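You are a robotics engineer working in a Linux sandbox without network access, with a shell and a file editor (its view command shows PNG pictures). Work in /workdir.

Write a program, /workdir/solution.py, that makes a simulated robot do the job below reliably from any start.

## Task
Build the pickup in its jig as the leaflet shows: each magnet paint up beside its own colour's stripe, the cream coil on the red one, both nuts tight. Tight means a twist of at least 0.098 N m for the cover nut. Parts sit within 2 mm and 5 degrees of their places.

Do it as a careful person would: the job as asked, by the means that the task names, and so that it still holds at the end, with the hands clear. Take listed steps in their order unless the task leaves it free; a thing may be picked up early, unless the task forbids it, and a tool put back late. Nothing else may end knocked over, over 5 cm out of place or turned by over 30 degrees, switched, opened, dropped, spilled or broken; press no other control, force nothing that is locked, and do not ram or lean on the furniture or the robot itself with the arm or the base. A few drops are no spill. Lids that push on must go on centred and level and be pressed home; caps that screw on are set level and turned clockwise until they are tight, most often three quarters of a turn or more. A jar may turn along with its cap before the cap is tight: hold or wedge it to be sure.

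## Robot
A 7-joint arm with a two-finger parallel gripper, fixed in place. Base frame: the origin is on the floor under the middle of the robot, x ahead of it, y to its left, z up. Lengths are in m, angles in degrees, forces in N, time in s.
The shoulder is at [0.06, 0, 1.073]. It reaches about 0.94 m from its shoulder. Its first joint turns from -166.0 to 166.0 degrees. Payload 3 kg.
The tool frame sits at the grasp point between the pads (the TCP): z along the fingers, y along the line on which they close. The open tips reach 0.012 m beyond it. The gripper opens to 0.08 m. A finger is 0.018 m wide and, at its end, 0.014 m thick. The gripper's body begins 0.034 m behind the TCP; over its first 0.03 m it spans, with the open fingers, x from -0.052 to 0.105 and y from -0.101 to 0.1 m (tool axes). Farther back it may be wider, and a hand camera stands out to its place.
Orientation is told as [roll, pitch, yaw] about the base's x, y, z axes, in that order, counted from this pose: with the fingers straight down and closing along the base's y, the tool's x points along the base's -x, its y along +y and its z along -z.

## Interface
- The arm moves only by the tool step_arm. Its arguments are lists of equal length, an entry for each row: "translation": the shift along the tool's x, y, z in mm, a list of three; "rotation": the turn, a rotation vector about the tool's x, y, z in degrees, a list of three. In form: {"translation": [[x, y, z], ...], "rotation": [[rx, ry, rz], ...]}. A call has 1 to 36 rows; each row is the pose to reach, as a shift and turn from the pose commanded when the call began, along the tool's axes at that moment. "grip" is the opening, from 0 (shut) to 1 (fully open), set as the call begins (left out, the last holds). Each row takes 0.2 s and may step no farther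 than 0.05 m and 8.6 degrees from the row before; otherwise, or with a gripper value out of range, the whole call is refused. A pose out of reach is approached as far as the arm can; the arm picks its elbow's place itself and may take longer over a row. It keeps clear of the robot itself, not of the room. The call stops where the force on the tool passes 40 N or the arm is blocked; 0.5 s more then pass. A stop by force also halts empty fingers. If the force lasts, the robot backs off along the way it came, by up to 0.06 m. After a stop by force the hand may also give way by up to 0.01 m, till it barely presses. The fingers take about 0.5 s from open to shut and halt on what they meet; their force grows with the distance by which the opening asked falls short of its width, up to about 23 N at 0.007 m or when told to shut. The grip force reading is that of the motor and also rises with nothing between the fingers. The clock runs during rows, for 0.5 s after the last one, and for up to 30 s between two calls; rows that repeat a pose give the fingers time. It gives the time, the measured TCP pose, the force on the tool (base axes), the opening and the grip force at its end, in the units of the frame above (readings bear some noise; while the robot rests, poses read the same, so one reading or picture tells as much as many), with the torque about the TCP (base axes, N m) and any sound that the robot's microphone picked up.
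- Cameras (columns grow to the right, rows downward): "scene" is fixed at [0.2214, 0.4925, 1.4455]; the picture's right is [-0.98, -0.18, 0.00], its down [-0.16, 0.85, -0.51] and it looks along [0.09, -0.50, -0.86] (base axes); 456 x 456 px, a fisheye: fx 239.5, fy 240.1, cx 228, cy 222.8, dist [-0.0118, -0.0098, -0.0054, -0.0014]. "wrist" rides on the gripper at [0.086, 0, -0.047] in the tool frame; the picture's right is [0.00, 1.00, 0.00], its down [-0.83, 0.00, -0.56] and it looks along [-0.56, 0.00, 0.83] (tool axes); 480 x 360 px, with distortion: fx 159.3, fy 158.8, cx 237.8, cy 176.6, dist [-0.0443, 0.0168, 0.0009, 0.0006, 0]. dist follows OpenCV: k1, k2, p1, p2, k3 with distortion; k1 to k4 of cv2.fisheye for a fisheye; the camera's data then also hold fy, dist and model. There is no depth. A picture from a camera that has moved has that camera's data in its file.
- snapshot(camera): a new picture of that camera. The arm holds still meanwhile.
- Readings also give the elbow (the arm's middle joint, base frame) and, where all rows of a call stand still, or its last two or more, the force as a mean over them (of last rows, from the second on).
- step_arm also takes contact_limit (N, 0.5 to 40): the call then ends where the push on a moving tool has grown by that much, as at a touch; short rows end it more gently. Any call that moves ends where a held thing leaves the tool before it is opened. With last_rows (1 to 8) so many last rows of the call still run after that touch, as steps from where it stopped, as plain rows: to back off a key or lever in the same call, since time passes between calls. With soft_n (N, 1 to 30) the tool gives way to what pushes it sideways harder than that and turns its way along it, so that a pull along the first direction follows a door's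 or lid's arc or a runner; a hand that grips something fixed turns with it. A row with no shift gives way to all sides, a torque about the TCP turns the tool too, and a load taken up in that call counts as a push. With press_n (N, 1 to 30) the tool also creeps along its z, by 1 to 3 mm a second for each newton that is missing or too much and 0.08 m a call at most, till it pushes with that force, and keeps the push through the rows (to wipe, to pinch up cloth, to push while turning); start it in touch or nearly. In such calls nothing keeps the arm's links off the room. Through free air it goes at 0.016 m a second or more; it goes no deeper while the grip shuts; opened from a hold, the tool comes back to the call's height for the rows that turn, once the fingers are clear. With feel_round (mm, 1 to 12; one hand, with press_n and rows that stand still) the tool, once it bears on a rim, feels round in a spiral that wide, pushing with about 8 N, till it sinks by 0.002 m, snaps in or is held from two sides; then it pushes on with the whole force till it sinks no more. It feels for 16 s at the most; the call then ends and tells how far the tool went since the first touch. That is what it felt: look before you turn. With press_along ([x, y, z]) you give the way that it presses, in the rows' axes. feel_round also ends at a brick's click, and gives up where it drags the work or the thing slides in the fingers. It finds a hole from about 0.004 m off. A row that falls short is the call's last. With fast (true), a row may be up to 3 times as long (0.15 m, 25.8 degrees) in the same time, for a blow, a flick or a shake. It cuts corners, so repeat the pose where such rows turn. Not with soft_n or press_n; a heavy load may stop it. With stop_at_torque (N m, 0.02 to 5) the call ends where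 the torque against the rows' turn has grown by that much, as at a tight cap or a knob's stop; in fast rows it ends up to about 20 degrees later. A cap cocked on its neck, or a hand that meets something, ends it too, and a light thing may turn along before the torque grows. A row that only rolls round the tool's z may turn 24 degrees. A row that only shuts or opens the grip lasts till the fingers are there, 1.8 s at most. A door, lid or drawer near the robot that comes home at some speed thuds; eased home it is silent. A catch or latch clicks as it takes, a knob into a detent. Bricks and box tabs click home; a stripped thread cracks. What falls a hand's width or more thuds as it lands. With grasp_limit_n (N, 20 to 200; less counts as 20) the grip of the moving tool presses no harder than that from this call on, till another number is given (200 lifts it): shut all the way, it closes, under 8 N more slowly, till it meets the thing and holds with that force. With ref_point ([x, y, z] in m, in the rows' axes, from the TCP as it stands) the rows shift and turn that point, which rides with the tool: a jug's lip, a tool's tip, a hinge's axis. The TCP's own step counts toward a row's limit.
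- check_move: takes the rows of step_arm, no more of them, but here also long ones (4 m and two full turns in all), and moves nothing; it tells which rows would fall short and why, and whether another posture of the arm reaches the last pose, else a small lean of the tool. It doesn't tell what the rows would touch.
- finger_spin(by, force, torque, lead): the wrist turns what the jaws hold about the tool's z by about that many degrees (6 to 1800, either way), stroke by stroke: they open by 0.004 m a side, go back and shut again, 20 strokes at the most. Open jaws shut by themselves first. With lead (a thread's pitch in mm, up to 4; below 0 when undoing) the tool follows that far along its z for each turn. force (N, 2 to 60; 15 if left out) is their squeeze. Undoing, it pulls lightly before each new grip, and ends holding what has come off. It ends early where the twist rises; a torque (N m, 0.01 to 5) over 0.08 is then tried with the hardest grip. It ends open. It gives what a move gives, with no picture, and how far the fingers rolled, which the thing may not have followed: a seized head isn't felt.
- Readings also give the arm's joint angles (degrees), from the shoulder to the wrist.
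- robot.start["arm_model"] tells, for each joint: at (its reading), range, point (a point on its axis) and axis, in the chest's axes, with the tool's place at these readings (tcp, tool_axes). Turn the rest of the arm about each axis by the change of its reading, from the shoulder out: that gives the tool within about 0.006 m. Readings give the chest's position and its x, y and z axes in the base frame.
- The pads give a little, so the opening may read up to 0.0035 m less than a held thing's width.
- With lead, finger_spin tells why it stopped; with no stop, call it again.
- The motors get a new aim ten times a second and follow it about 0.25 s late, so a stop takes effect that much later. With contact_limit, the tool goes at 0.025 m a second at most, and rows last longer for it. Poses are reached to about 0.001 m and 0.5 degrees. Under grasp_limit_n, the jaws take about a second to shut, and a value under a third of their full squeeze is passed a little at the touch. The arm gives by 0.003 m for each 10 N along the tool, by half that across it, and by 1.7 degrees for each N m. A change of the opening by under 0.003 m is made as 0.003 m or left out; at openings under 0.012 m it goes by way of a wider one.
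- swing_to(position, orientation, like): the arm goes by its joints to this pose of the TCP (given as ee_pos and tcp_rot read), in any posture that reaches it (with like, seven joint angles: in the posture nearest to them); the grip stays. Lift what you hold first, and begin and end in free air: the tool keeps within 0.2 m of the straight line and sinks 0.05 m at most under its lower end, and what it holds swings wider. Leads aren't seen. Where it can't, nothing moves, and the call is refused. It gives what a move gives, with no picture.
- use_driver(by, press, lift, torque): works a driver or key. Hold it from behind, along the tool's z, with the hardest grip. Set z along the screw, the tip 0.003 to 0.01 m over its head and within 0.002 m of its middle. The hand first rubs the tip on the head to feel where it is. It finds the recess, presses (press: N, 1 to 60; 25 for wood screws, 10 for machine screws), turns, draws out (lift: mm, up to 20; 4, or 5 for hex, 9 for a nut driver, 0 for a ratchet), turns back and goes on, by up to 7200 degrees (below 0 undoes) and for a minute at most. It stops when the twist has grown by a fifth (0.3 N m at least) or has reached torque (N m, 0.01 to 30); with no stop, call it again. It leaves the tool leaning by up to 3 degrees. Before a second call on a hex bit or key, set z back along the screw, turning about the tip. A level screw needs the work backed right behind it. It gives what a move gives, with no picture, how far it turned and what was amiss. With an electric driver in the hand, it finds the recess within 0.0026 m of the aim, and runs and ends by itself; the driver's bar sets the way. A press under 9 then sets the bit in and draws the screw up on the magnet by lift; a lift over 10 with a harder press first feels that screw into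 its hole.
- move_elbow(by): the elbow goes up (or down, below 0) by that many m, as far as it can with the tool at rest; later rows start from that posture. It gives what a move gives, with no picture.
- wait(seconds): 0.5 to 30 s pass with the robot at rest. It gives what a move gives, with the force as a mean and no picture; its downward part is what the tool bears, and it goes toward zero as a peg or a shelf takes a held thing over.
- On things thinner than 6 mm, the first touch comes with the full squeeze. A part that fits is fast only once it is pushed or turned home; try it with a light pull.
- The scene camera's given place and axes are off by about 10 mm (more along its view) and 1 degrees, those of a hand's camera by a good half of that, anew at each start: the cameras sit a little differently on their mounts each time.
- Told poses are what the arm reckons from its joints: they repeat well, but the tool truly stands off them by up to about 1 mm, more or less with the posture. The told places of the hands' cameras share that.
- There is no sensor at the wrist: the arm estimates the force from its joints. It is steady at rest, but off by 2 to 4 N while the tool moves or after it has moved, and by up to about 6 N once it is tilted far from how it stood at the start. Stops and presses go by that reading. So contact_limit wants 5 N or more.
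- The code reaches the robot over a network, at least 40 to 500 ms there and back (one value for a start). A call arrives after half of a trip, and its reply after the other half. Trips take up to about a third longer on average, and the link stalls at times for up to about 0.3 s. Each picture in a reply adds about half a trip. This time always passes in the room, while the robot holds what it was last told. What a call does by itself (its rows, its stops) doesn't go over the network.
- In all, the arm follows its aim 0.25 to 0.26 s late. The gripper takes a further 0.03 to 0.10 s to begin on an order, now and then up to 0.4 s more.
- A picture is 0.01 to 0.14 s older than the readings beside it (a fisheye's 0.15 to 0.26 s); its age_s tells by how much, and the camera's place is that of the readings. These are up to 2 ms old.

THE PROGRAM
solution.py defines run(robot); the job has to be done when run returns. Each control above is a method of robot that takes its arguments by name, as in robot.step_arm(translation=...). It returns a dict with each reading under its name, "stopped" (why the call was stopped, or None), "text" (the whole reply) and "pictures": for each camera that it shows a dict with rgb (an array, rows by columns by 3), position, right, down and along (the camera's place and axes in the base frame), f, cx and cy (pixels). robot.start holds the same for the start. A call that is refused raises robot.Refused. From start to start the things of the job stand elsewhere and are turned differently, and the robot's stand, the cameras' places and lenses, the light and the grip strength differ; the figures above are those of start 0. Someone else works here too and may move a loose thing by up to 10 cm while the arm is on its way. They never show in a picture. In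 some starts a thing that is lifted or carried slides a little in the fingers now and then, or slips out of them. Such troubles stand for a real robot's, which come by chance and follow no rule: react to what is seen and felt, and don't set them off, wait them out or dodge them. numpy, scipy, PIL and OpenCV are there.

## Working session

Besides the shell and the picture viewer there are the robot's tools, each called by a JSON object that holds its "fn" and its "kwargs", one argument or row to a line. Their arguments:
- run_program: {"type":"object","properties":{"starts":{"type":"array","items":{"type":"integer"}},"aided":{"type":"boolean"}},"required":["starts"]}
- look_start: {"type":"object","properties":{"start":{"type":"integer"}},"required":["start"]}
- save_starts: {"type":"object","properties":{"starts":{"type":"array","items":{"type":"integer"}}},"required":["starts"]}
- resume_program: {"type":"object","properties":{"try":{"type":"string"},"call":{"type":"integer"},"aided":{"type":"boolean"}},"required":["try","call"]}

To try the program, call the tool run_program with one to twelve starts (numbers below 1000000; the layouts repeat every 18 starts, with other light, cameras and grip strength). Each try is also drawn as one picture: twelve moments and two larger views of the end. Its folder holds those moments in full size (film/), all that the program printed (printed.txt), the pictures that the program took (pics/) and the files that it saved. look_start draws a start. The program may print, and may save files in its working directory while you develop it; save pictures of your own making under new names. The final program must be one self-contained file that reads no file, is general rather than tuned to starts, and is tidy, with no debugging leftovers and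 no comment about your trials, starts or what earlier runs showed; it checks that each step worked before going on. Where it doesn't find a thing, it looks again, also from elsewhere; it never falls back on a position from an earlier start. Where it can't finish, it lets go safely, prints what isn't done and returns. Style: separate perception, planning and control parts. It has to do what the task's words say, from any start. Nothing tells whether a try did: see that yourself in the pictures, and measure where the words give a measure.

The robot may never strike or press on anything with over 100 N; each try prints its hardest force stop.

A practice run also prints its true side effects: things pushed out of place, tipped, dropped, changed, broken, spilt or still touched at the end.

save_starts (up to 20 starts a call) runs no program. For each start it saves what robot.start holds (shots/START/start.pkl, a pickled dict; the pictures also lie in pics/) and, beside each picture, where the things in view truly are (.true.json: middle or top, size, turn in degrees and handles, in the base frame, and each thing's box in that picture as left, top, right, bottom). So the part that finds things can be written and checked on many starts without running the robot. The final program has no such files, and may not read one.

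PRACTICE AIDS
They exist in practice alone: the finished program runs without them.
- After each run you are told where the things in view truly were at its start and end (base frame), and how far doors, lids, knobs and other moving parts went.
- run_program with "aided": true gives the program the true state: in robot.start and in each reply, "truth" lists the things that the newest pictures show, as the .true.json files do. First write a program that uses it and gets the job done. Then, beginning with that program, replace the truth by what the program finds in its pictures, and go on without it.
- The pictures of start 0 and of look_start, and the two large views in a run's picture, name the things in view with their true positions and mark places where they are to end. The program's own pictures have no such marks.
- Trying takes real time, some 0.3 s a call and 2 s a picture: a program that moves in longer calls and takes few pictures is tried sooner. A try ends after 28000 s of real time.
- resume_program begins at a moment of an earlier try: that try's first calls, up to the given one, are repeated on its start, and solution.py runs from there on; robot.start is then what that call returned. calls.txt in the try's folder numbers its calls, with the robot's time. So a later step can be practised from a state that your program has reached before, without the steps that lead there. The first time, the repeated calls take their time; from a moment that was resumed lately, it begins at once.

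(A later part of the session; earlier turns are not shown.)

View /workdir/v/a.png

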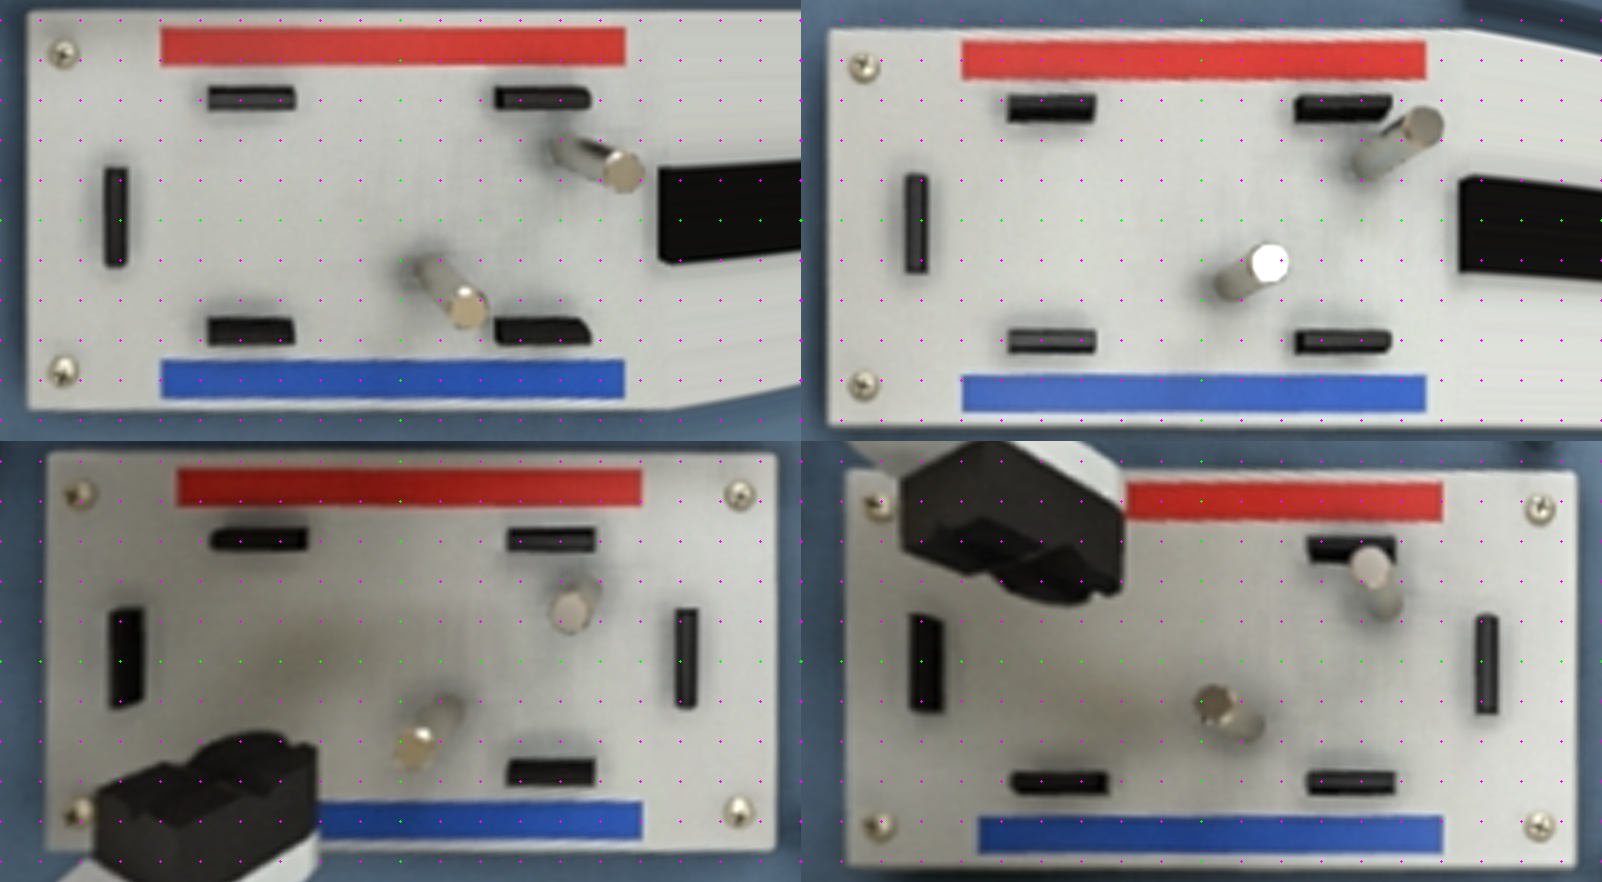

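```bash
cd /workdir; wc -l src/*.py dbg.py lg.py; cat src/p0*.py src/p1_camera.py src/p2_view.py src/p3_edges.py
```

```text
   99 src/p1_camera.py
  159 src/p2_view.py
  149 src/p3_edges.py
   74 src/p4_jig.py
  154 src/p5_parts.py
  202 src/p6_find.py
  287 src/p7_plan.py
  152 src/p8_arm.py
  357 src/p9_job.py
   14 src/x_find.py
    1 src/x_mount.py
   18 src/x_nut.py
   93 src/x_phys.py
   39 src/x_survey.py
   28 src/x_t.py
   22 src/x_unhook.py
   75 dbg.py
   41 lg.py
 1964 total
"""Builds the five-string pickup in its jig, following the leaflet.

The file has four parts: geometry of the work, perception, planning and control.
Lengths are in metres and angles in degrees, in the robot's base frame unless stated.
"""
from dataclasses import dataclass, field, replace
from functools import cache, cached_property
from itertools import product

import cv2
import numpy as np
from scipy import ndimage
from scipy.optimize import least_squares
from scipy.spatial import KDTree
from scipy.spatial.transform import Rotation

MM = 0.001
UP = np.array([0.0, 0.0, 1.0])
BENCH_Z = 0.74
SHOULDER = np.array([0.06, 0.0, 1.073])

# The hand: nominal camera mount (columns: right, down, along) and fingers, in the tool frame.
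CAMERA_AT = np.array([0.086, 0.0, -0.047])
CAMERA_AXES = Rotation.from_euler("y", -34.15, degrees=True).as_matrix() @ np.array(
    [[0.0, -1.0, 0.0], [1.0, 0.0, 0.0], [0.0, 0.0, 1.0]])
FINGERS_DOWN = np.diag([-1.0, 1.0, -1.0])
TIP = 12.3 * MM
FULL_GAP = 0.08


def turn(axis, degrees):
    return Rotation.from_euler(axis, degrees, degrees=True).as_matrix()


def wrap(angle, period=360.0):
    return (angle + period / 2) % period - period / 2


def heading(yaw):
    return np.array([np.cos(np.radians(yaw)), np.sin(np.radians(yaw)), 0.0])


def bearing(vector):
    return float(np.degrees(np.arctan2(vector[1], vector[0])))


def flat_distance(a, b):
    return float(np.hypot(a[0] - b[0], a[1] - b[1]))


@dataclass(frozen=True)
class Pose:
    """A rigid placement: origin p and axes R."""
    p: np.ndarray
    R: np.ndarray = field(default_factory=lambda: np.eye(3))

    @staticmethod
    def level(p, yaw=0.0):
        return Pose(np.array(p, float), turn("z", yaw))

    @staticmethod
    def tool(p, yaw, lean=0.0):
        """Fingers down, the camera looking along yaw; a positive lean raises the camera's side."""
        return Pose(np.array(p, float), turn("z", yaw) @ FINGERS_DOWN @ turn("y", lean))

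    def __matmul__(self, other):
        return Pose(self.p + self.R @ other.p, self.R @ other.R)

    def inverse(self):
        return Pose(-self.R.T @ self.p, self.R.T)

    def at(self, points):
        return np.asarray(points, float) @ self.R.T + self.p

    def local(self, points):
        return (np.asarray(points, float) - self.p) @ self.R

    def shifted(self, by):
        return Pose(self.p + by, self.R)

    def lifted(self, by):
        return self.shifted(by * UP)

    def at_height(self, z):
        return self.lifted(z - self.p[2])

    def angle_to(self, other):
        return float(np.degrees(Rotation.from_matrix(self.R.T @ other.R).magnitude()))

    @property
    def yaw(self):
        """Heading of the frame, read from its y axis, so that it suits parts and the tool alike."""
        return wrap(bearing(self.R[:, 1]) - 90.0)

    @property
    def tilt(self):
        return float(np.degrees(np.arccos(min(1.0, abs(self.R[2, 2])))))


# ======================================================================================
# Perception: pictures
# ======================================================================================

class View:
    """A picture with its camera; `mount` corrects the told place (3 shifts, 3 turns, the arm's height)."""

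    def __init__(self, picture, mount=np.zeros(7), gap=FULL_GAP):
        self.lens = picture
        self.gap = gap
        self.rgb = picture["rgb"].astype(np.float32)
        left, _, right = np.linalg.svd(np.array([picture[k] for k in ("right", "down", "along")], float).T)
        self.told = Pose(np.array(picture["position"], float), left @ right)
        self.remount(mount)

    def remount(self, mount):
        told = self.told.lifted(mount[6])
        self.tool = told @ Pose(CAMERA_AT, CAMERA_AXES).inverse()
        self.camera = told @ Pose(np.array(mount[:3]), Rotation.from_rotvec(mount[3:6]).as_matrix())

    def project(self, points):
        q = self.camera.local(points)
        depth = np.maximum(q[..., 2], 1e-4)
        x, y = q[..., 0] / depth, q[..., 1] / depth
        r2 = x * x + y * y
        if self.lens["model"] == "fisheye":
            theta = np.arctan(np.sqrt(r2))
            bent = theta * (1 + sum(k * theta ** (2 * i + 2) for i, k in enumerate(self.lens["dist"])))
            x, y = (c * bent / np.sqrt(r2 + 1e-12) for c in (x, y))
        else:
            k1, k2, p1, p2, k3 = self.lens["dist"]
            radial = 1 + r2 * (k1 + r2 * (k2 + r2 * k3))
            x, y = (x * radial + 2 * p1 * x * y + p2 * (r2 + 2 * x * x),
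                    y * radial + p1 * (r2 + 2 * y * y) + 2 * p2 * x * y)
        pixels = np.stack([self.lens["f"] * x + self.lens["cx"], self.lens["fy"] * y + self.lens["cy"]], -1)
        return np.clip(pixels, -5000, 5000)

    def sample(self, pixels):
        pixels = pixels.astype(np.float32)
        return cv2.remap(self.rgb, pixels[..., 0], pixels[..., 1], cv2.INTER_CUBIC, borderMode=cv2.BORDER_REPLICATE)

    @cached_property
    def bench_tint(self):
        """Tint of the bare bench, which is the bluer part of what lies before the camera."""
        middle = Pose.level(self.camera.p + 0.1 * self.camera.R[:, 2]).at_height(BENCH_Z)
        colours, seen = Sheet(middle, 0.25, 0.25, 5 * MM).lay(self)
        tints = tint_of(colours)[seen]
        warmth = tints[:, 1] - tints[:, 2]
        return np.median(tints[warmth <= np.quantile(warmth, 0.3)], 0).astype(np.float32)

    def sees(self, points, margin=4):
        """Which points are in the picture and not behind the hand."""
        pixels = self.project(points)
        height, width = self.rgb.shape[:2]
        seen = (pixels > margin).all(-1) & (pixels[..., 0] < width - 1 - margin) & (pixels[..., 1] < height - 1 - margin)
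        if self.lens["model"] == "fisheye":
            return seen & (np.hypot(pixels[..., 0] - width / 2, pixels[..., 1] - height / 2) < 0.55 * width)
        eye = self.tool.local(self.camera.p)
        ray = self.tool.local(points) - eye
        ray = np.where(np.abs(ray) < 1e-9, 1e-9, ray)
        half = self.gap / 2
        hand = [((-0.04, -0.11, -0.08), (0.024, 0.11, -0.031))]
        for side in (-1, 1):
            hand += [((-0.011, side * (half - 0.002), -0.012), (0.011, side * (half + 0.016), TIP + 0.002)),
                     ((-0.013, side * (half - 0.001), -0.04), (0.013, side * (half + 0.028), -0.006))]
        for one, other in hand:
            a, b = (np.array(one) - eye) / ray, (np.array(other) - eye) / ray
            enter, leave = np.minimum(a, b).max(-1), np.maximum(a, b).min(-1)
            seen &= ~((enter < leave) & (enter > 0) & (enter < 1))
        return seen


def tint_of(rgb):
    """Log brightness, redness and blueness; exposure and colour cast only add constants to these."""
    red, green, blue = np.moveaxis(np.log(np.maximum(rgb, 0) + 8.0), -1, 0)
    return np.stack([(red + green + blue) / 3, red - green, blue - green], -1)


def ramp(value, low, high):
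    return np.clip((value - low) / (high - low), 0.0, 1.0).astype(np.float32)


class Sheet:
    """A level grid in the plane of `frame`, on which pictures are laid out as if seen from above."""

    def __init__(self, frame, half_x, half_y, cell):
        self.frame, self.cell = frame, cell
        self.x, self.y = (np.arange(-count, count + 1) * cell
                          for count in (2 * round(half_x / cell / 2), 2 * round(half_y / cell / 2)))
        x, y = np.meshgrid(self.x, self.y)
        self.points = frame.at(np.stack([x, y, np.zeros_like(x)], -1))

    def lay(self, view, z=None):
        """The picture's colours at height z, and where it shows anything."""
        knots = self.points[::4, ::4] + (0 if z is None else z - self.frame.p[2]) * UP
        coarse = np.dstack([view.project(knots), view.sees(knots)]).astype(np.float32)
        fine = cv2.warpAffine(coarse, 4 * np.eye(2, 3), (len(self.x), len(self.y)))
        return view.sample(fine[..., :2]), fine[..., 2] > 0.6

    def index(self, points):
        """Column and row (fractional) of points."""
        local = self.frame.local(points)
        return np.stack([(local[..., 0] - self.x[0]) / self.cell, (local[..., 1] - self.y[0]) / self.cell], -1)

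    def search(self, layers, score, yaws, count=1, apart=0.05):
        """Best placements [(score, pose)] of a pattern; score(mean) rates it by means of named layers over rectangles."""
        shape = self.points.shape[:2]
        size = int(np.hypot(*shape)) + 1
        centre = np.array(shape[::-1]) / 2 - 0.5
        best, best_yaw = np.full(shape, -np.inf, np.float32), np.zeros(shape, np.float32)
        for yaw in yaws:
            spin = cv2.getRotationMatrix2D(tuple(centre), float(yaw), 1.0)
            spin[:, 2] += size / 2 - centre
            turned = {}

            def mean(layer, x, y, length, width):
                if layer not in turned:
                    turned[layer] = cv2.warpAffine(layers[layer].astype(np.float32), spin, (size, size))
                box = tuple(2 * int(side * MM / self.cell / 2) + 1 for side in (length, width))
                shift = (-round(y * MM / self.cell), -round(x * MM / self.cell))
                return np.roll(cv2.blur(turned[layer], box), shift, (0, 1))

            rated = cv2.warpAffine(score(mean).astype(np.float32), spin, shape[::-1],
                                   flags=cv2.INTER_LINEAR | cv2.WARP_INVERSE_MAP)
            best_yaw[rated > best] = yaw
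            best = np.maximum(best, rated)
        return [(value, Pose.level(self.points[spot], self.frame.yaw + best_yaw[spot]))
                for value, spot in self.peaks(best, count, apart)]

    def covered(self, pose, length, width):
        """The cells under a rectangle (mm) centred on the pose."""
        corners = np.array([(-1, -1, 0), (1, -1, 0), (1, 1, 0), (-1, 1, 0)]) * (length, width, 0) * MM / 2
        cells = np.zeros(self.points.shape[:2], np.uint8)
        outline = np.round(16 * self.index(Pose.level(pose.p, pose.yaw).at(corners))).astype(np.int32)
        return cv2.fillConvexPoly(cells, outline, 1, shift=4) > 0

    def blank(self):
        return np.zeros(self.points.shape[:2], bool)

    def shrunk(self, cells, radius):
        return cv2.erode(cells.astype(np.uint8), self.disc(radius)) > 0

    def opened(self, cells, radius):
        """The cells without their parts that are too narrow for a disc."""
        return cv2.morphologyEx(cells.astype(np.uint8), cv2.MORPH_OPEN, self.disc(radius)) > 0

    def disc(self, radius):
        cells = 2 * round(radius / self.cell) + 1
        return cv2.getStructuringElement(cv2.MORPH_ELLIPSE, (cells, cells))

    def peaks(self, rated, count, apart):
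        rated, found = rated.copy(), []
        for _ in range(count):
            spot = np.unravel_index(np.argmax(rated), rated.shape)
            found.append((float(rated[spot]), spot))
            cv2.circle(rated, (int(spot[1]), int(spot[0])), round(apart / self.cell), -1e9, -1)
        return found


# ======================================================================================
# Perception: fitting outlines to pictures
# ======================================================================================

@dataclass
class Edges:
    """Points on a thing's edges, with the way each runs and how the tint on its left differs from its right."""
    points: np.ndarray
    along: np.ndarray
    contrast: np.ndarray

    def __add__(self, other):
        return Edges(*(np.vstack(pair) for pair in zip(vars(self).values(), vars(other).values())))

    def only(self, keep):
        return Edges(*(column[keep] for column in vars(self).values()))

    def turned_from(self, eye):
        """Which points of a counter-clockwise rim lie on the side that faces away from `eye`."""
        return (np.cross(self.along, UP) * (self.points - eye)).sum(1) > 0

    def far_side(self, eye):
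        return self.only(self.turned_from(eye))

    def near_side(self, eye):
        return self.only(~self.turned_from(eye))


BRIGHTER, DARKER = np.array([1.0, 0.0, 0.0]), np.array([-1.0, 0.0, 0.0])
REDDER, BLUER = np.array([0.0, 1.0, 0.0]), np.array([0.0, -0.7, 0.7])
WARMER, YELLOWER = -BLUER, np.array([0.0, 0.0, -1.0])
EITHER = np.zeros(3)


def stroke(corners, contrast, spacing=2.5, inset=1.2):
    """Edges along a chain of corners given in mm."""
    points, along = [], []
    for a, b in zip(np.array(corners[:-1], float), np.array(corners[1:], float)):
        length = np.linalg.norm(b - a)
        for s in np.linspace(inset, length - inset, max(2, round(length / spacing))):
            points.append((a + (b - a) * s / length) * MM)
            along.append((b - a) / length)
    return Edges(np.array(points), np.array(along), np.tile(contrast, (len(points), 1)))


def oblong(x, y, z, length, width, contrast):
    corners = [(x + i * length / 2, y + j * width / 2, z) for i, j in ((-1, -1), (1, -1), (1, 1), (-1, 1), (-1, -1))]
    return joined([stroke(corners[k:k + 2], contrast, spacing=min(3.0, (length, width)[k % 2] / 8)) for k in range(4)])


def ring(x, y, z, radius, contrast, count=24, arc=(0, 360)):
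    angle = np.radians(np.linspace(*arc, count, endpoint=False) + (arc[1] - arc[0]) / count / 2)
    points = np.c_[x + radius * np.cos(angle), y + radius * np.sin(angle), np.full(count, z)] * MM
    return Edges(points, np.c_[-np.sin(angle), np.cos(angle), 0 * angle], np.tile(contrast, (count, 1)))


def flanks(x, y, low, high, radius, eye, contrast):
    """The two sides of an upright cylinder, as seen from `eye`."""
    towards = eye / MM - (x, y, 0)
    spread = np.degrees(np.arccos(radius / max(np.hypot(*towards[:2]), radius)))
    right, left = (np.array([x, y, 0]) + radius * heading(bearing(towards) + way * spread) for way in (1, -1))
    return (stroke([right + low * UP, right + high * UP], contrast, spacing=1.5)
            + stroke([left + high * UP, left + low * UP], contrast, spacing=1.5))


def joined(edges):
    return sum(edges[1:], edges[0])


@dataclass
class Trace:
    """Where a picture shows a thing's edges: for each model point the pixel, the normal and a weight."""
    view: View
    points: np.ndarray
    pixels: np.ndarray
    normals: np.ndarray
    weights: np.ndarray

    def misfit(self, pose):
        return ((self.view.project(pose.at(self.points)) - self.pixels) * self.normals).sum(1)


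def trace_edges(view, edges, pose, reach):
    """Looks across each projected edge, `reach` pixels either way, for the step of the right kind."""
    edges = edges.only(view.sees(pose.at(edges.points)))
    if not len(edges.points):
        return Trace(view, edges.points, np.zeros((0, 2)), np.zeros((0, 2)), np.zeros(0))
    pixels = view.project(pose.at(edges.points))
    tangent = view.project(pose.at(edges.points + 1e-4 * edges.along)) - pixels
    tangent /= np.linalg.norm(tangent, axis=1, keepdims=True) + 1e-12
    normals = np.c_[tangent[:, 1], -tangent[:, 0]]
    steps = np.arange(-round(4 * reach) - 8, round(4 * reach) + 9) / 4
    across = pixels[:, None] + steps[:, None] * normals[:, None]
    profile = sum(view.sample(across + k * tangent[:, None]) for k in (-1, 0, 1)) / 3
    profile = ndimage.gaussian_filter1d(profile, 2.4, axis=1)
    slope = np.linalg.norm(np.gradient(profile, 0.25, axis=1), axis=2)
    change = (np.gradient(tint_of(profile), axis=1) * edges.contrast[:, None]).sum(2)
    crest = (slope >= np.roll(slope, 1, 1)) & (slope > np.roll(slope, -1, 1)) & (change >= 0) & (np.abs(steps) <= reach)
    merit = np.where(crest, slope * np.exp(-0.5 * (steps / reach) ** 2), 0.0)
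    row, best = np.arange(len(pixels)), np.clip(merit.argmax(1), 1, len(steps) - 2)
    before, peak, after = (slope[row, best + k] for k in (-1, 0, 1))
    offset = steps[best] + np.clip((before - after) / np.minimum(before - 2 * peak + after, -1e-6), -2, 2) / 8
    return Trace(view, edges.points, pixels + offset[:, None] * normals, normals,
                 np.where(merit.max(1) > 0, peak / (peak + 4.0), 0.0))


def nudged(pose, change):
    """The pose shifted (mm) and turned (degrees) along its own axes."""
    return pose @ Pose(np.array(change[:3]) * MM, Rotation.from_rotvec(change[3:], degrees=True).as_matrix())


LYING_FLAT = (20, 20, 0, 0, 0, 20)
ANY_WAY = (10, 10, 10, 10, 10, 10)


def fit_pose(views, outline, pose, freedom=LYING_FLAT, reaches=(3.0, 2.0, 1.5)):
    """Fits `outline(eye)` to the views; freedom is the doubt on each axis. Gives the pose and the share of edges met."""
    free = np.flatnonzero(freedom)
    doubt = np.array(freedom, float)[free]

    def posed(values):
        change = np.zeros(6)
        change[free] = values
        return nudged(pose, change)

    def traces(values, reach):
        now = posed(values)
        return [trace_edges(view, outline(now.local(view.camera.p)), now, reach) for view in views]

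    values = np.zeros(len(free))
    for reach in reaches:
        found = traces(values, reach)

        def residuals(values):
            misfits = np.concatenate([trace.misfit(posed(values)) * trace.weights for trace in found])
            tempered = np.sign(misfits) * reach / 4 * np.sqrt(np.log1p((4 * misfits / reach) ** 2))
            return np.r_[tempered, 0.5 * values / doubt]

        values = least_squares(residuals, values, max_nfev=25).x
    return posed(values), share_met(views, outline, posed(values))


def share_met(views, outline, pose):
    """The share of the outline's points at which the views show an edge."""
    traces = [trace_edges(view, outline(pose.local(view.camera.p)), pose, 2.5) for view in views]
    met = np.concatenate([(np.abs(trace.misfit(pose)) < 0.8) & (trace.weights > 0.25) for trace in traces])
    return float(met.sum() / max(len(met), 12))

cat: 'src/p0*.py': No such file or directory
```

```bash
cd /workdir; cat src/p4_jig.py src/p5_parts.py
```

```text
# ======================================================================================
# Perception: the jig, and the hand camera's true mount
# ======================================================================================

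JIG_Z = BENCH_Z + 12 * MM
JIG_STRIPES = oblong(0, -43, 0, 120, 10, REDDER) + oblong(0, 43, 0, 120, 10, BLUER)


def bench_frame(jig):
    """The jig's frame on the bench top, turned so that y points away from the robot."""
    return Pose.level(jig.p, jig.yaw + 180 * (jig.R[:, 1] @ (jig.p - SHOULDER) < 0)).at_height(BENCH_Z)


def spot_jig(view, sheet=None, yaws=range(0, 360, 5)):
    """Likely places [(score, pose)] of the jig: a pale plate between a red and a blue stripe."""
    if sheet is None:
        middle = view.camera.p + 0.45 * view.camera.R[:, 2]
        sheet = Sheet(Pose.level([middle[0], middle[1], JIG_Z]), 0.6, 0.6, 4 * MM)
    colours, seen = sheet.lay(view)
    tint = tint_of(colours)
    light, red, blue = np.moveaxis(tint, -1, 0) * seen
    layers = dict(light=light, red=red, blue=blue - red, seen=seen)

    def score(mean):
        def over(layer, *box):
            return mean(layer, *box) / np.maximum(mean("seen", *box), 0.2)

        plate, near, far = (0, 0, 130, 44), (0, -43, 116, 7), (0, 43, 116, 7)
        ends = (over("red", -80, -43, 20, 7) + over("red", 80, -43, 20, 7)) / 2
        cues = [over("red", *near) - np.maximum(over("red", *plate), ends), over("blue", *far) - over("blue", *plate),
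                over("light", *plate) - np.maximum(over("light", *far), over("light", *near)) + 0.2]
        shown = np.minimum.reduce([mean("seen", *box) for box in (plate, near, far)])
        return (0.7 * np.minimum.reduce(cues) + 0.3 * cues[0]) * ramp(shown, 0.3, 0.7)

    return sheet.search(layers, score, yaws, count=3, apart=0.1)


def anchor(view, jig):
    """Moves the view to where the jig's stripes show that it was taken; gives the shift of its tool."""
    seen, met = fit_pose([view], lambda eye: JIG_STRIPES, jig, (1, 1, 0.7, 0.25, 0.25, 0.25), (5, 3, 2))
    correction = jig @ seen.inverse()
    shift = correction.at(view.tool.p) - view.tool.p
    if met < 0.6 or np.linalg.norm(shift) > 2.5 * MM:
        return np.zeros(3)
    view.camera, view.tool = correction @ view.camera, correction @ view.tool
    return shift


def calibrate(views, jig):
    """The mount correction and jig pose that explain all views, and the misfit left in pixels."""
    traces = []
    for view in views:
        rough = spot_jig(view, Sheet(jig, 0.14, 0.1, 1.5 * MM), range(-6, 7, 2))[0][1]
        pose, met = fit_pose([view], lambda eye: JIG_STRIPES, rough, (10, 10, 10, 1, 1, 5), (7, 5, 3, 2))
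        if met > 0.6:
            traces.append(trace_edges(view, JIG_STRIPES, pose, 1.5))
    if len(traces) < len(views) - 2:
        return np.zeros(7), jig, np.inf

    def unpack(values):
        return (np.r_[values[:3] * MM, np.radians(values[3:6]), values[6] * MM],
                nudged(jig.at_height(JIG_Z), np.r_[values[7:9], 0, 0, 0, values[9]]))

    def misfits(values):
        mount, pose = unpack(values)
        for view in views:
            view.remount(mount)
        return np.concatenate([trace.misfit(pose) * trace.weights for trace in traces] + [[1.5 * values[6]]])

    rough = least_squares(misfits, np.zeros(10), loss="soft_l1", f_scale=2.0).x
    values = least_squares(misfits, rough, loss="soft_l1", f_scale=0.4).x
    return *unpack(values), float(np.median(np.abs(misfits(values))))


# ======================================================================================
# Perception: what the parts look like (mm, from the middle of each part's underside)
# ======================================================================================

STUD_XS = (-61.0, 61.0)
ROW_Y = 12.8
HOLE_XS = (-36, -18, 0, 18, 36)


def studs_outline(eye):
    return joined([flanks(x, 0, 10, 23.1, 4.4, eye, YELLOWER) + ring(x, 0, 23.1, 4.4, YELLOWER).far_side(eye)
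                   for x in STUD_XS])


def baseplate_outline(eye):
    rim = oblong(0, 0, 14.2, 100.6, 52.6, EITHER).far_side(eye)
    foot = oblong(0, 0, 0, 100.6, 52.6, EITHER).near_side(eye)
    return (rim.only((np.abs(rim.points[:, 0]) > 17 * MM) & (np.abs(rim.points[:, 1]) > 9 * MM))
            + foot.only(np.abs(foot.points[:, 1]) > 9 * MM) + studs_outline(eye))


def magnet_outline(paint):
    return lambda eye: oblong(0, 0, 6.1, 94.0, 19.4, paint)


def coil_corners(shade):
    """The top flange's corners; the end towards +x is the rounder one."""
    return joined([ring(x * (47.65 - radius), y * (11.2 - radius), 14.2, radius, shade, 6,
                        bearing((x, y)) + np.array([-25, 25]))
                   for x, radius in ((-1, 5.0), (1, 9.6)) for y in (-1, 1)])


def coil_outline(shade):
    def outline(eye):
        top = oblong(0, 0, 14.2, 95.3, 22.4, shade)
        top = top.only((np.abs(top.points[:, 0]) < 37 * MM) | (np.abs(top.points[:, 1]) < 3 * MM))
        holes = [ring(x, 0, 14.2, 4.95, DARKER) for x in HOLE_XS]
        return joined([top if shade is BRIGHTER else top.far_side(eye)] + holes)
    return outline


def cover_outline(eye):
    sides = oblong(0, 0, 16.6, 105.1, 57.6, DARKER).far_side(eye) + oblong(0, 0, 0, 105.1, 57.6, DARKER).near_side(eye)
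    holes = [ring(x, y, 16.6, 5.57, DARKER, 16) for x in HOLE_XS for y in (-ROW_Y, ROW_Y)]
    holes += [ring(x, 0, 16.6, 2.6, EITHER, 12) for x in STUD_XS]
    return joined([sides.only(np.abs(sides.points[:, 1]) > 17 * MM)] + holes)


def nut_outline(eye):
    return ring(0, 0, 11, 7.5, BRIGHTER + YELLOWER, 32) + ring(0, 0, 11, 2.2, DARKER, 12)


def pole_outline(eye):
    return ring(0, 0, 20, 4.6, WARMER, 32)


def lying_pole_outline(eye):
    return oblong(0, 0, 7.5, 20, 7.2, WARMER)


def rest_outline(eye):
    return oblong(0, 0, 5, 120, 96, WARMER).far_side(eye) + oblong(0, 0, 0, 120, 96, WARMER).near_side(eye)


def holder_outline(eye):
    return joined([ring(k * 33, y, 16, 5.3, DARKER, 12) for k in range(-2, 3) for y in (-18, 18)])


def bar(material, length, width):
    """Pattern of a bar: terms (weight, material, x, y, length, width)."""
    return [(1, material, 0, 0, length - 3, width - 3)] + [
        term for side in (-1, 1) for term in ((-0.3, material, 0, side * (width / 2 + 5), length, 4),
                                              (-0.2, material, side * (length / 2 + 5), 0, 4, width))]


def spot(material, diameter):
    """Pattern of a disc."""
    return [(1.45, material, 0, 0, 0.7 * diameter, 0.7 * diameter), (-1.5, material, 0, 0, 2 * diameter, 2 * diameter)]


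@dataclass(frozen=True, eq=False)
class Kind:
    name: str
    size: tuple
    outline: object = None
    pattern: list = ()
    face: float = 15     # the height at which the pattern shows
    blocks: list = ()    # (x, y, length, width, top), where the plain box of `size` is too coarse

    @property
    def round(self):
        return self.size[0] == self.size[1]

    @property
    def small(self):
        return self.size[0] <= 20

    @property
    def solid(self):
        return self.blocks or [(0, 0, *self.size)]

    @cached_property
    def tops(self):
        """Points (m) spread over the upper faces."""
        points = np.array([(x + along, y + across, top) for x, y, length, width, top in self.solid
                           for along in np.linspace(-length / 2, length / 2, int(length / 3) + 2)
                           for across in np.linspace(-width / 2, width / 2, int(width / 3) + 2)])
        if self.round:
            points[:, :2] /= np.maximum(2 * np.linalg.norm(points[:, :2], axis=1, keepdims=True) / self.size[0], 1)
        return points * MM


BASEPLATE = Kind("baseplate", (136, 52.6, 36), baseplate_outline,
                 bar("pale", 101, 53) + [(0.4, "brass", x, 0, 10, 10) for x in STUD_XS], 8,
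                 [(0, 0, 101, 53, 14.5), (-59.5, 0, 17, 16, 36), (59.5, 0, 17, 16, 36)])
RED_MAGNET = Kind("red magnet", (96, 22, 6), magnet_outline(REDDER), bar("red", 94, 20), 6)
BLUE_MAGNET = Kind("blue magnet", (96, 22, 6), magnet_outline(BLUER), bar("blue", 94, 20), 6)
MAGNETS = (RED_MAGNET, BLUE_MAGNET)
CREAM_COIL = Kind("cream coil", (96, 22.4, 14), coil_outline(BRIGHTER),
                  bar("pale", 96, 23) + [(-0.1, "pale", x, 0, 5, 5) for x in HOLE_XS] + [(0.3, "pale", 0, 0, 90, 20)])
BLACK_COIL = Kind("black coil", (96, 22.4, 14), coil_outline(DARKER), bar("dark", 96, 23))
COILS = (CREAM_COIL, BLACK_COIL)
COVER = Kind("cover", (142, 57.6, 16.6), cover_outline, [(1, "dark", 0, 0, 101, 54)] + [
    (weight, "dark", side * x, side * y, length, width) for side in (-1, 1)
    for weight, x, y, length, width in ((-0.3, 0, 35, 105, 4), (0.1, 62, 0, 12, 12))], 15,
             [(0, 0, 106, 58, 16.6), (0, 0, 142, 26, 16.6)])
REST = Kind("magnet rest", (120, 96, 14), rest_outline, bar("wood or paint", 120, 96), 8,
            [(0, 0, 120, 96, 5), (-29, 0, 8, 96, 14), (29, 0, 8, 96, 14)])
HOLDER = Kind("pole holder", (170, 76, 16), holder_outline, bar("wood", 170, 76))
JIG = Kind("jig", (186, 100, 12), blocks=[(0, 0, 186, 100, 12), (0, 0, 150, 66, 17)])
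NUT = Kind("nut", (15, 15, 11), nut_outline, spot("brass", 15), 11)
POLE = Kind("pole piece", (9.5, 9.5, 20), pole_outline, face=20)
LYING_POLE = Kind("lying pole piece", (20, 9.5, 9.5), lying_pole_outline, bar("steel", 20, 9), 8)


@dataclass(eq=False)
class Thing:
    kind: Kind
    pose: Pose
    belief: float = 1.0

    @property
    def top(self):
        return self.pose.p[2] + self.kind.size[2] * MM

    def footprint(self, sheet, margin=0.0):
        return np.any([sheet.covered(self.pose @ Pose.level([x * MM, y * MM, 0]), length + 2 * margin, width + 2 * margin)
                       for x, y, length, width, _ in self.kind.solid], 0)


def footprints(things, sheet, margin=0.0):
    return np.any([sheet.blank()] + [thing.footprint(sheet, margin) for thing in things], 0)
```

```bash
cd /workdir; cat src/p6_find.py
```

```text
# ======================================================================================
# Perception: finding the parts on the bench
# ======================================================================================

def materials_of(tint):
    """How much each cell looks like each material, from its tint relative to the bare bench."""
    light, red, blue = np.moveaxis(tint, -1, 0)
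    warm = red - blue
    grey = ramp(warm, 0.15, 0.3) * ramp(-warm, -1.0, -0.8)
    layers = {
        "pale": grey * ramp(light, -0.35, 0.05),
        "dark": grey * ramp(-light, 0.0, 0.3),
        "steel": grey * ramp(light, -0.55, -0.25),
        "wood": ramp(warm, 0.7, 0.9) * ramp(-red, -1.1, -0.8),
        "brass": ramp(-blue, 0.5, 0.7) * ramp(-red, -0.9, -0.7),
        "red": ramp(red, 0.8, 1.2),
        "blue": ramp(-warm, 0.35, 0.65),
    }
    layers["wood or paint"] = np.minimum(ramp(warm, 0.6, 0.8) + layers["blue"], 1.0)
    return layers


class Mosaic:
    """Several views laid on one sheet; at the right height (mm over the bench) they agree on what lies there."""

    def __init__(self, views, sheet):
        self.views, self.sheet = views, sheet
        self.ranges = np.array([np.linalg.norm(sheet.points - view.camera.p, axis=-1) for view in views], np.float32)
        self.materials, self.clear = cache(self.materials), cache(self.clear)

    def tints(self, height):
        for view in self.views:
            colours, seen = self.sheet.lay(view, BENCH_Z + height * MM)
            yield tint_of(colours) - view.bench_tint, seen

    def materials(self, height, voters=5):
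        """What the nearest views agree on."""
        tints, seen = map(np.array, zip(*self.tints(height)))
        nearest = np.argsort(np.where(seen, self.ranges, np.inf), 0)
        turns = np.arange(voters)[:, None, None] % np.maximum(seen.sum(0), 1)
        votes = np.take_along_axis(tints, np.take_along_axis(nearest, turns, 0)[..., None], 0)
        return materials_of(np.sort(votes, 0)[voters // 2] * seen.any(0)[..., None])

    def clear(self, height):
        """The cells through which some view shows the bare bench."""
        bare = np.any([seen & (ranges < 0.45) & (np.abs(cv2.blur(tint[..., 1] - tint[..., 2], (3, 3))) < 0.15)
                       for (tint, seen), ranges in zip(self.tints(height), self.ranges)], 0)
        return self.sheet.opened(bare, 4 * MM)

    def rings(self, height, radius):
        """For each cell, how well the edges round it follow a circle, whatever their contrast."""
        cell = self.sheet.cell / MM
        grain, total = 0.0, 0.05
        for (tint, seen), ranges in zip(self.tints(height), self.ranges):
            smooth = cv2.GaussianBlur(tint * np.float32([1, 2.5, 2.5]), (0, 0), 0.7 / cell)
            down, across = np.gradient(smooth, cell, axis=(0, 1))
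            slope, weight = across + 1j * down, seen * (0.15 / ranges) ** 3
            grain = grain + weight * (slope ** 2).sum(2) / ((np.abs(slope) ** 2).sum(2) + 0.025 ** 2)
            total = total + weight
        steps = np.arange(-int((radius + 2) / cell), int((radius + 2) / cell) + 1) * cell
        around = steps + 1j * steps[:, None]
        band = np.exp(-0.5 * ((np.abs(around) - radius) / 0.6) ** 2)
        kernel = band / band.sum() * np.exp(2j * np.angle(around))
        return sum(cv2.filter2D(part(grain / total), -1, part(kernel)) for part in (np.real, np.imag))

    def find(self, kind, support, allowed=True, count=1):
        """The likeliest things of a kind that stand `support` mm over the bench, on the allowed cells."""
        height, level = support + kind.face, BENCH_Z + support * MM
        if kind is POLE:
            return [Thing(kind, Pose.level(self.sheet.points[spot]).at_height(level), 3 * score)
                    for score, spot in self.sheet.peaks(self.rings(height, 4.6) * allowed, count, 9 * MM)]
        shown = allowed & ~self.clear(height) if kind.small else allowed
        placements = self.sheet.search(
            {material: self.materials(height)[material] * shown for _, material, *_ in kind.pattern},
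            lambda mean: sum(weight * mean(*term) for weight, *term in kind.pattern),
            [0] if kind.round else range(0, 180, 10 if kind.small else 6), count, apart=0.9 * kind.size[1] * MM)
        things = []
        for score, pose in placements:
            face = pose.at_height(BENCH_Z + height * MM).p
            views = sorted((view for view in self.views if view.sees(face)),
                           key=lambda view: np.linalg.norm(view.camera.p - face))[:4]
            if score > 0.3 and views:
                pose, met = fit_pose(views, kind.outline, pose.at_height(level),
                                     (3, 3, 0, 0, 0, 0 if kind.round else 6), (3.5, 2.5, 1.5))
                things.append(Thing(kind, pose, score + met))
        return things


class Survey:
    """What a set of views shows of the bench: the loose parts, and the height of whatever else is there."""

    CREDIBLE = 1.1
    TALLEST = 0.27
    CARDS_FROM, CARD_SLOPE = 0.14, 1.4    # behind this line stand the leaflets, leaning back

    def __init__(self, views, jig, built, wanted):
        self.sheet = Sheet(bench_frame(jig), 0.51, 0.30, 1.5 * MM)
        self.mosaic = Mosaic(views, self.sheet)
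        self.front = int(np.median(np.argmax(self.mosaic.clear(0), 0)))
        self.built = built
        self.things = [Thing(JIG, jig.at_height(BENCH_Z)), *built]
        for kind in (HOLDER, COVER, BASEPLATE, CREAM_COIL, BLACK_COIL, *MAGNETS):
            if kind in wanted or kind is HOLDER:
                self.find_large(kind)
        self.find_rest()
        self.ground = self.measure_ground()
        self.find_small([NUT], wanted.count(NUT))
        self.find_small([POLE, LYING_POLE], wanted.count(POLE))

    @cached_property
    def clutter(self):
        """Points on top of all that is no known part, and along the bench's front edge."""
        points = self.sheet.points.copy()
        points[..., 2] = ndimage.maximum_filter(self.ground, 3)
        coarse = points[::3, ::3]
        return np.vstack([coarse[coarse[..., 2] > BENCH_Z], self.sheet.points[self.front, ::3]])

    def depth(self, points):
        """How far behind the bench's front edge points are."""
        return self.sheet.frame.local(points)[..., 1] - self.sheet.y[self.front]

    @property
    def loose(self):
        return [thing for thing in self.things if thing.kind not in (JIG, HOLDER) and thing not in self.built]

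    def of_kind(self, *kinds):
        return [thing for thing in self.things if thing.kind in kinds]

    def keep(self, found, count):
        """Adds the most credible finds, of which no two share a spot."""
        kept = []
        for thing in sorted(found, key=lambda thing: -thing.belief):
            if thing.belief > self.CREDIBLE and all(flat_distance(thing.pose.p, other.pose.p) > 9.4 * MM for other in kept):
                kept.append(thing)
        self.things += kept[:count]

    def find_large(self, kind):
        allowed = ~footprints(self.things, self.sheet) & (self.depth(self.sheet.points) > 0)
        supports = (0, REST.size[2]) if kind in MAGNETS else (0,)
        self.keep([thing for support in supports for thing in self.mosaic.find(kind, support, allowed)], 1)

    def find_rest(self):
        """The rest lies squarely under the magnets while both are on it; they hide much of it then."""
        raised = [thing.pose for thing in self.loose if thing.kind in MAGNETS and thing.pose.p[2] > BENCH_Z]
        allowed = ~footprints([thing for thing in self.things if thing.kind not in MAGNETS], self.sheet)
        if len(raised) == 2:
            middle = Pose((raised[0].p + raised[1].p) / 2, raised[0].R).at_height(BENCH_Z)
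            self.things.append(Thing(REST, middle))
        else:
            self.keep(self.mosaic.find(REST, 0, allowed), 1)

    def find_small(self, kinds, count):
        """Small parts may be on the bench, on the jig, or on or in the holder."""
        if not count:
            return
        open_ground = self.sheet.shrunk(self.ground == BENCH_Z, 6 * MM) & (self.mosaic.ranges.min(0) < 0.29)
        places = [(self.mosaic, 0, open_ground & ~footprints(self.things, self.sheet, 1.0))]
        for base in self.of_kind(JIG, HOLDER):
            length, width, height = base.kind.size
            sheet = Sheet(base.pose, (length + 30) * MM / 2, (width + 30) * MM / 2, MM)
            mosaic = Mosaic(self.mosaic.views, sheet)
            allowed = base.footprint(sheet, 2.0) & ~footprints([t for t in self.things if t is not base], sheet)
            places += [(mosaic, support, allowed) for support in ((10, height) if base.kind is HOLDER else (height,))]
        self.keep([thing for kind in kinds for mosaic, support, allowed in places
                   if kind.round or support == 0
                   for thing in mosaic.find(kind, support, allowed, count + 2 if kind.round else 4)], count + 2)

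    def measure_ground(self):
        """Heights of all that is bigger than a nut and no known part, carved out by the lines of sight."""
        bulk = ~self.mosaic.clear(0) & ~footprints(self.things, self.sheet, 6.0)
        bulk[:self.front + 6] = False
        bulk = standing = self.sheet.opened(bulk, 14 * MM)
        heights = np.zeros(bulk.shape)
        for height in (20, 40, 60, 90, 130):
            heights[standing] = height * MM
            standing = standing & ~self.mosaic.clear(height)
        heights[standing] = self.TALLEST
        cards = np.minimum(self.CARD_SLOPE * self.sheet.cell * np.cumsum(bulk, 0), self.TALLEST) * bulk
        heights = np.where(self.sheet.y[:, None] > self.CARDS_FROM, cards, heights)
        heights[:self.front] = -BENCH_Z
        return BENCH_Z + heights




POLE_GLINT = 1.1 * MM    # a pole's near bevel shines and its far one is hidden, so its top seems this much nearer


def recognise(thing, views):
    """The pose in which close views show a thing near where it is thought to be, and how well they do (0 to 1)."""
    kind = thing.kind
    if kind is POLE:
        sheet = Sheet(thing.pose, 14 * MM, 14 * MM, 0.2 * MM)
        near = np.hypot(*np.meshgrid(sheet.x, sheet.y)) < 5 * MM
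        pole, = Mosaic(views, sheet).find(kind, (thing.pose.p[2] - BENCH_Z) / MM, near)
        towards = heading(bearing(np.mean([view.camera.p for view in views], 0) - pole.pose.p))
        return Pose(pole.pose.p - POLE_GLINT * towards, thing.pose.R), pole.belief / 3
    pose, met = fit_pose(views, kind.outline, thing.pose, (10, 10, 0, 0, 0, 0 if kind.round else 10), (5, 3, 2, 1.5))
    if kind in COILS:
        corners = coil_corners(BRIGHTER if kind is CREAM_COIL else DARKER)
        pose = max((pose, pose @ Pose.level([0, 0, 0], 180)), key=lambda way: share_met(views, lambda eye: corners, way))
    return pose, met
```

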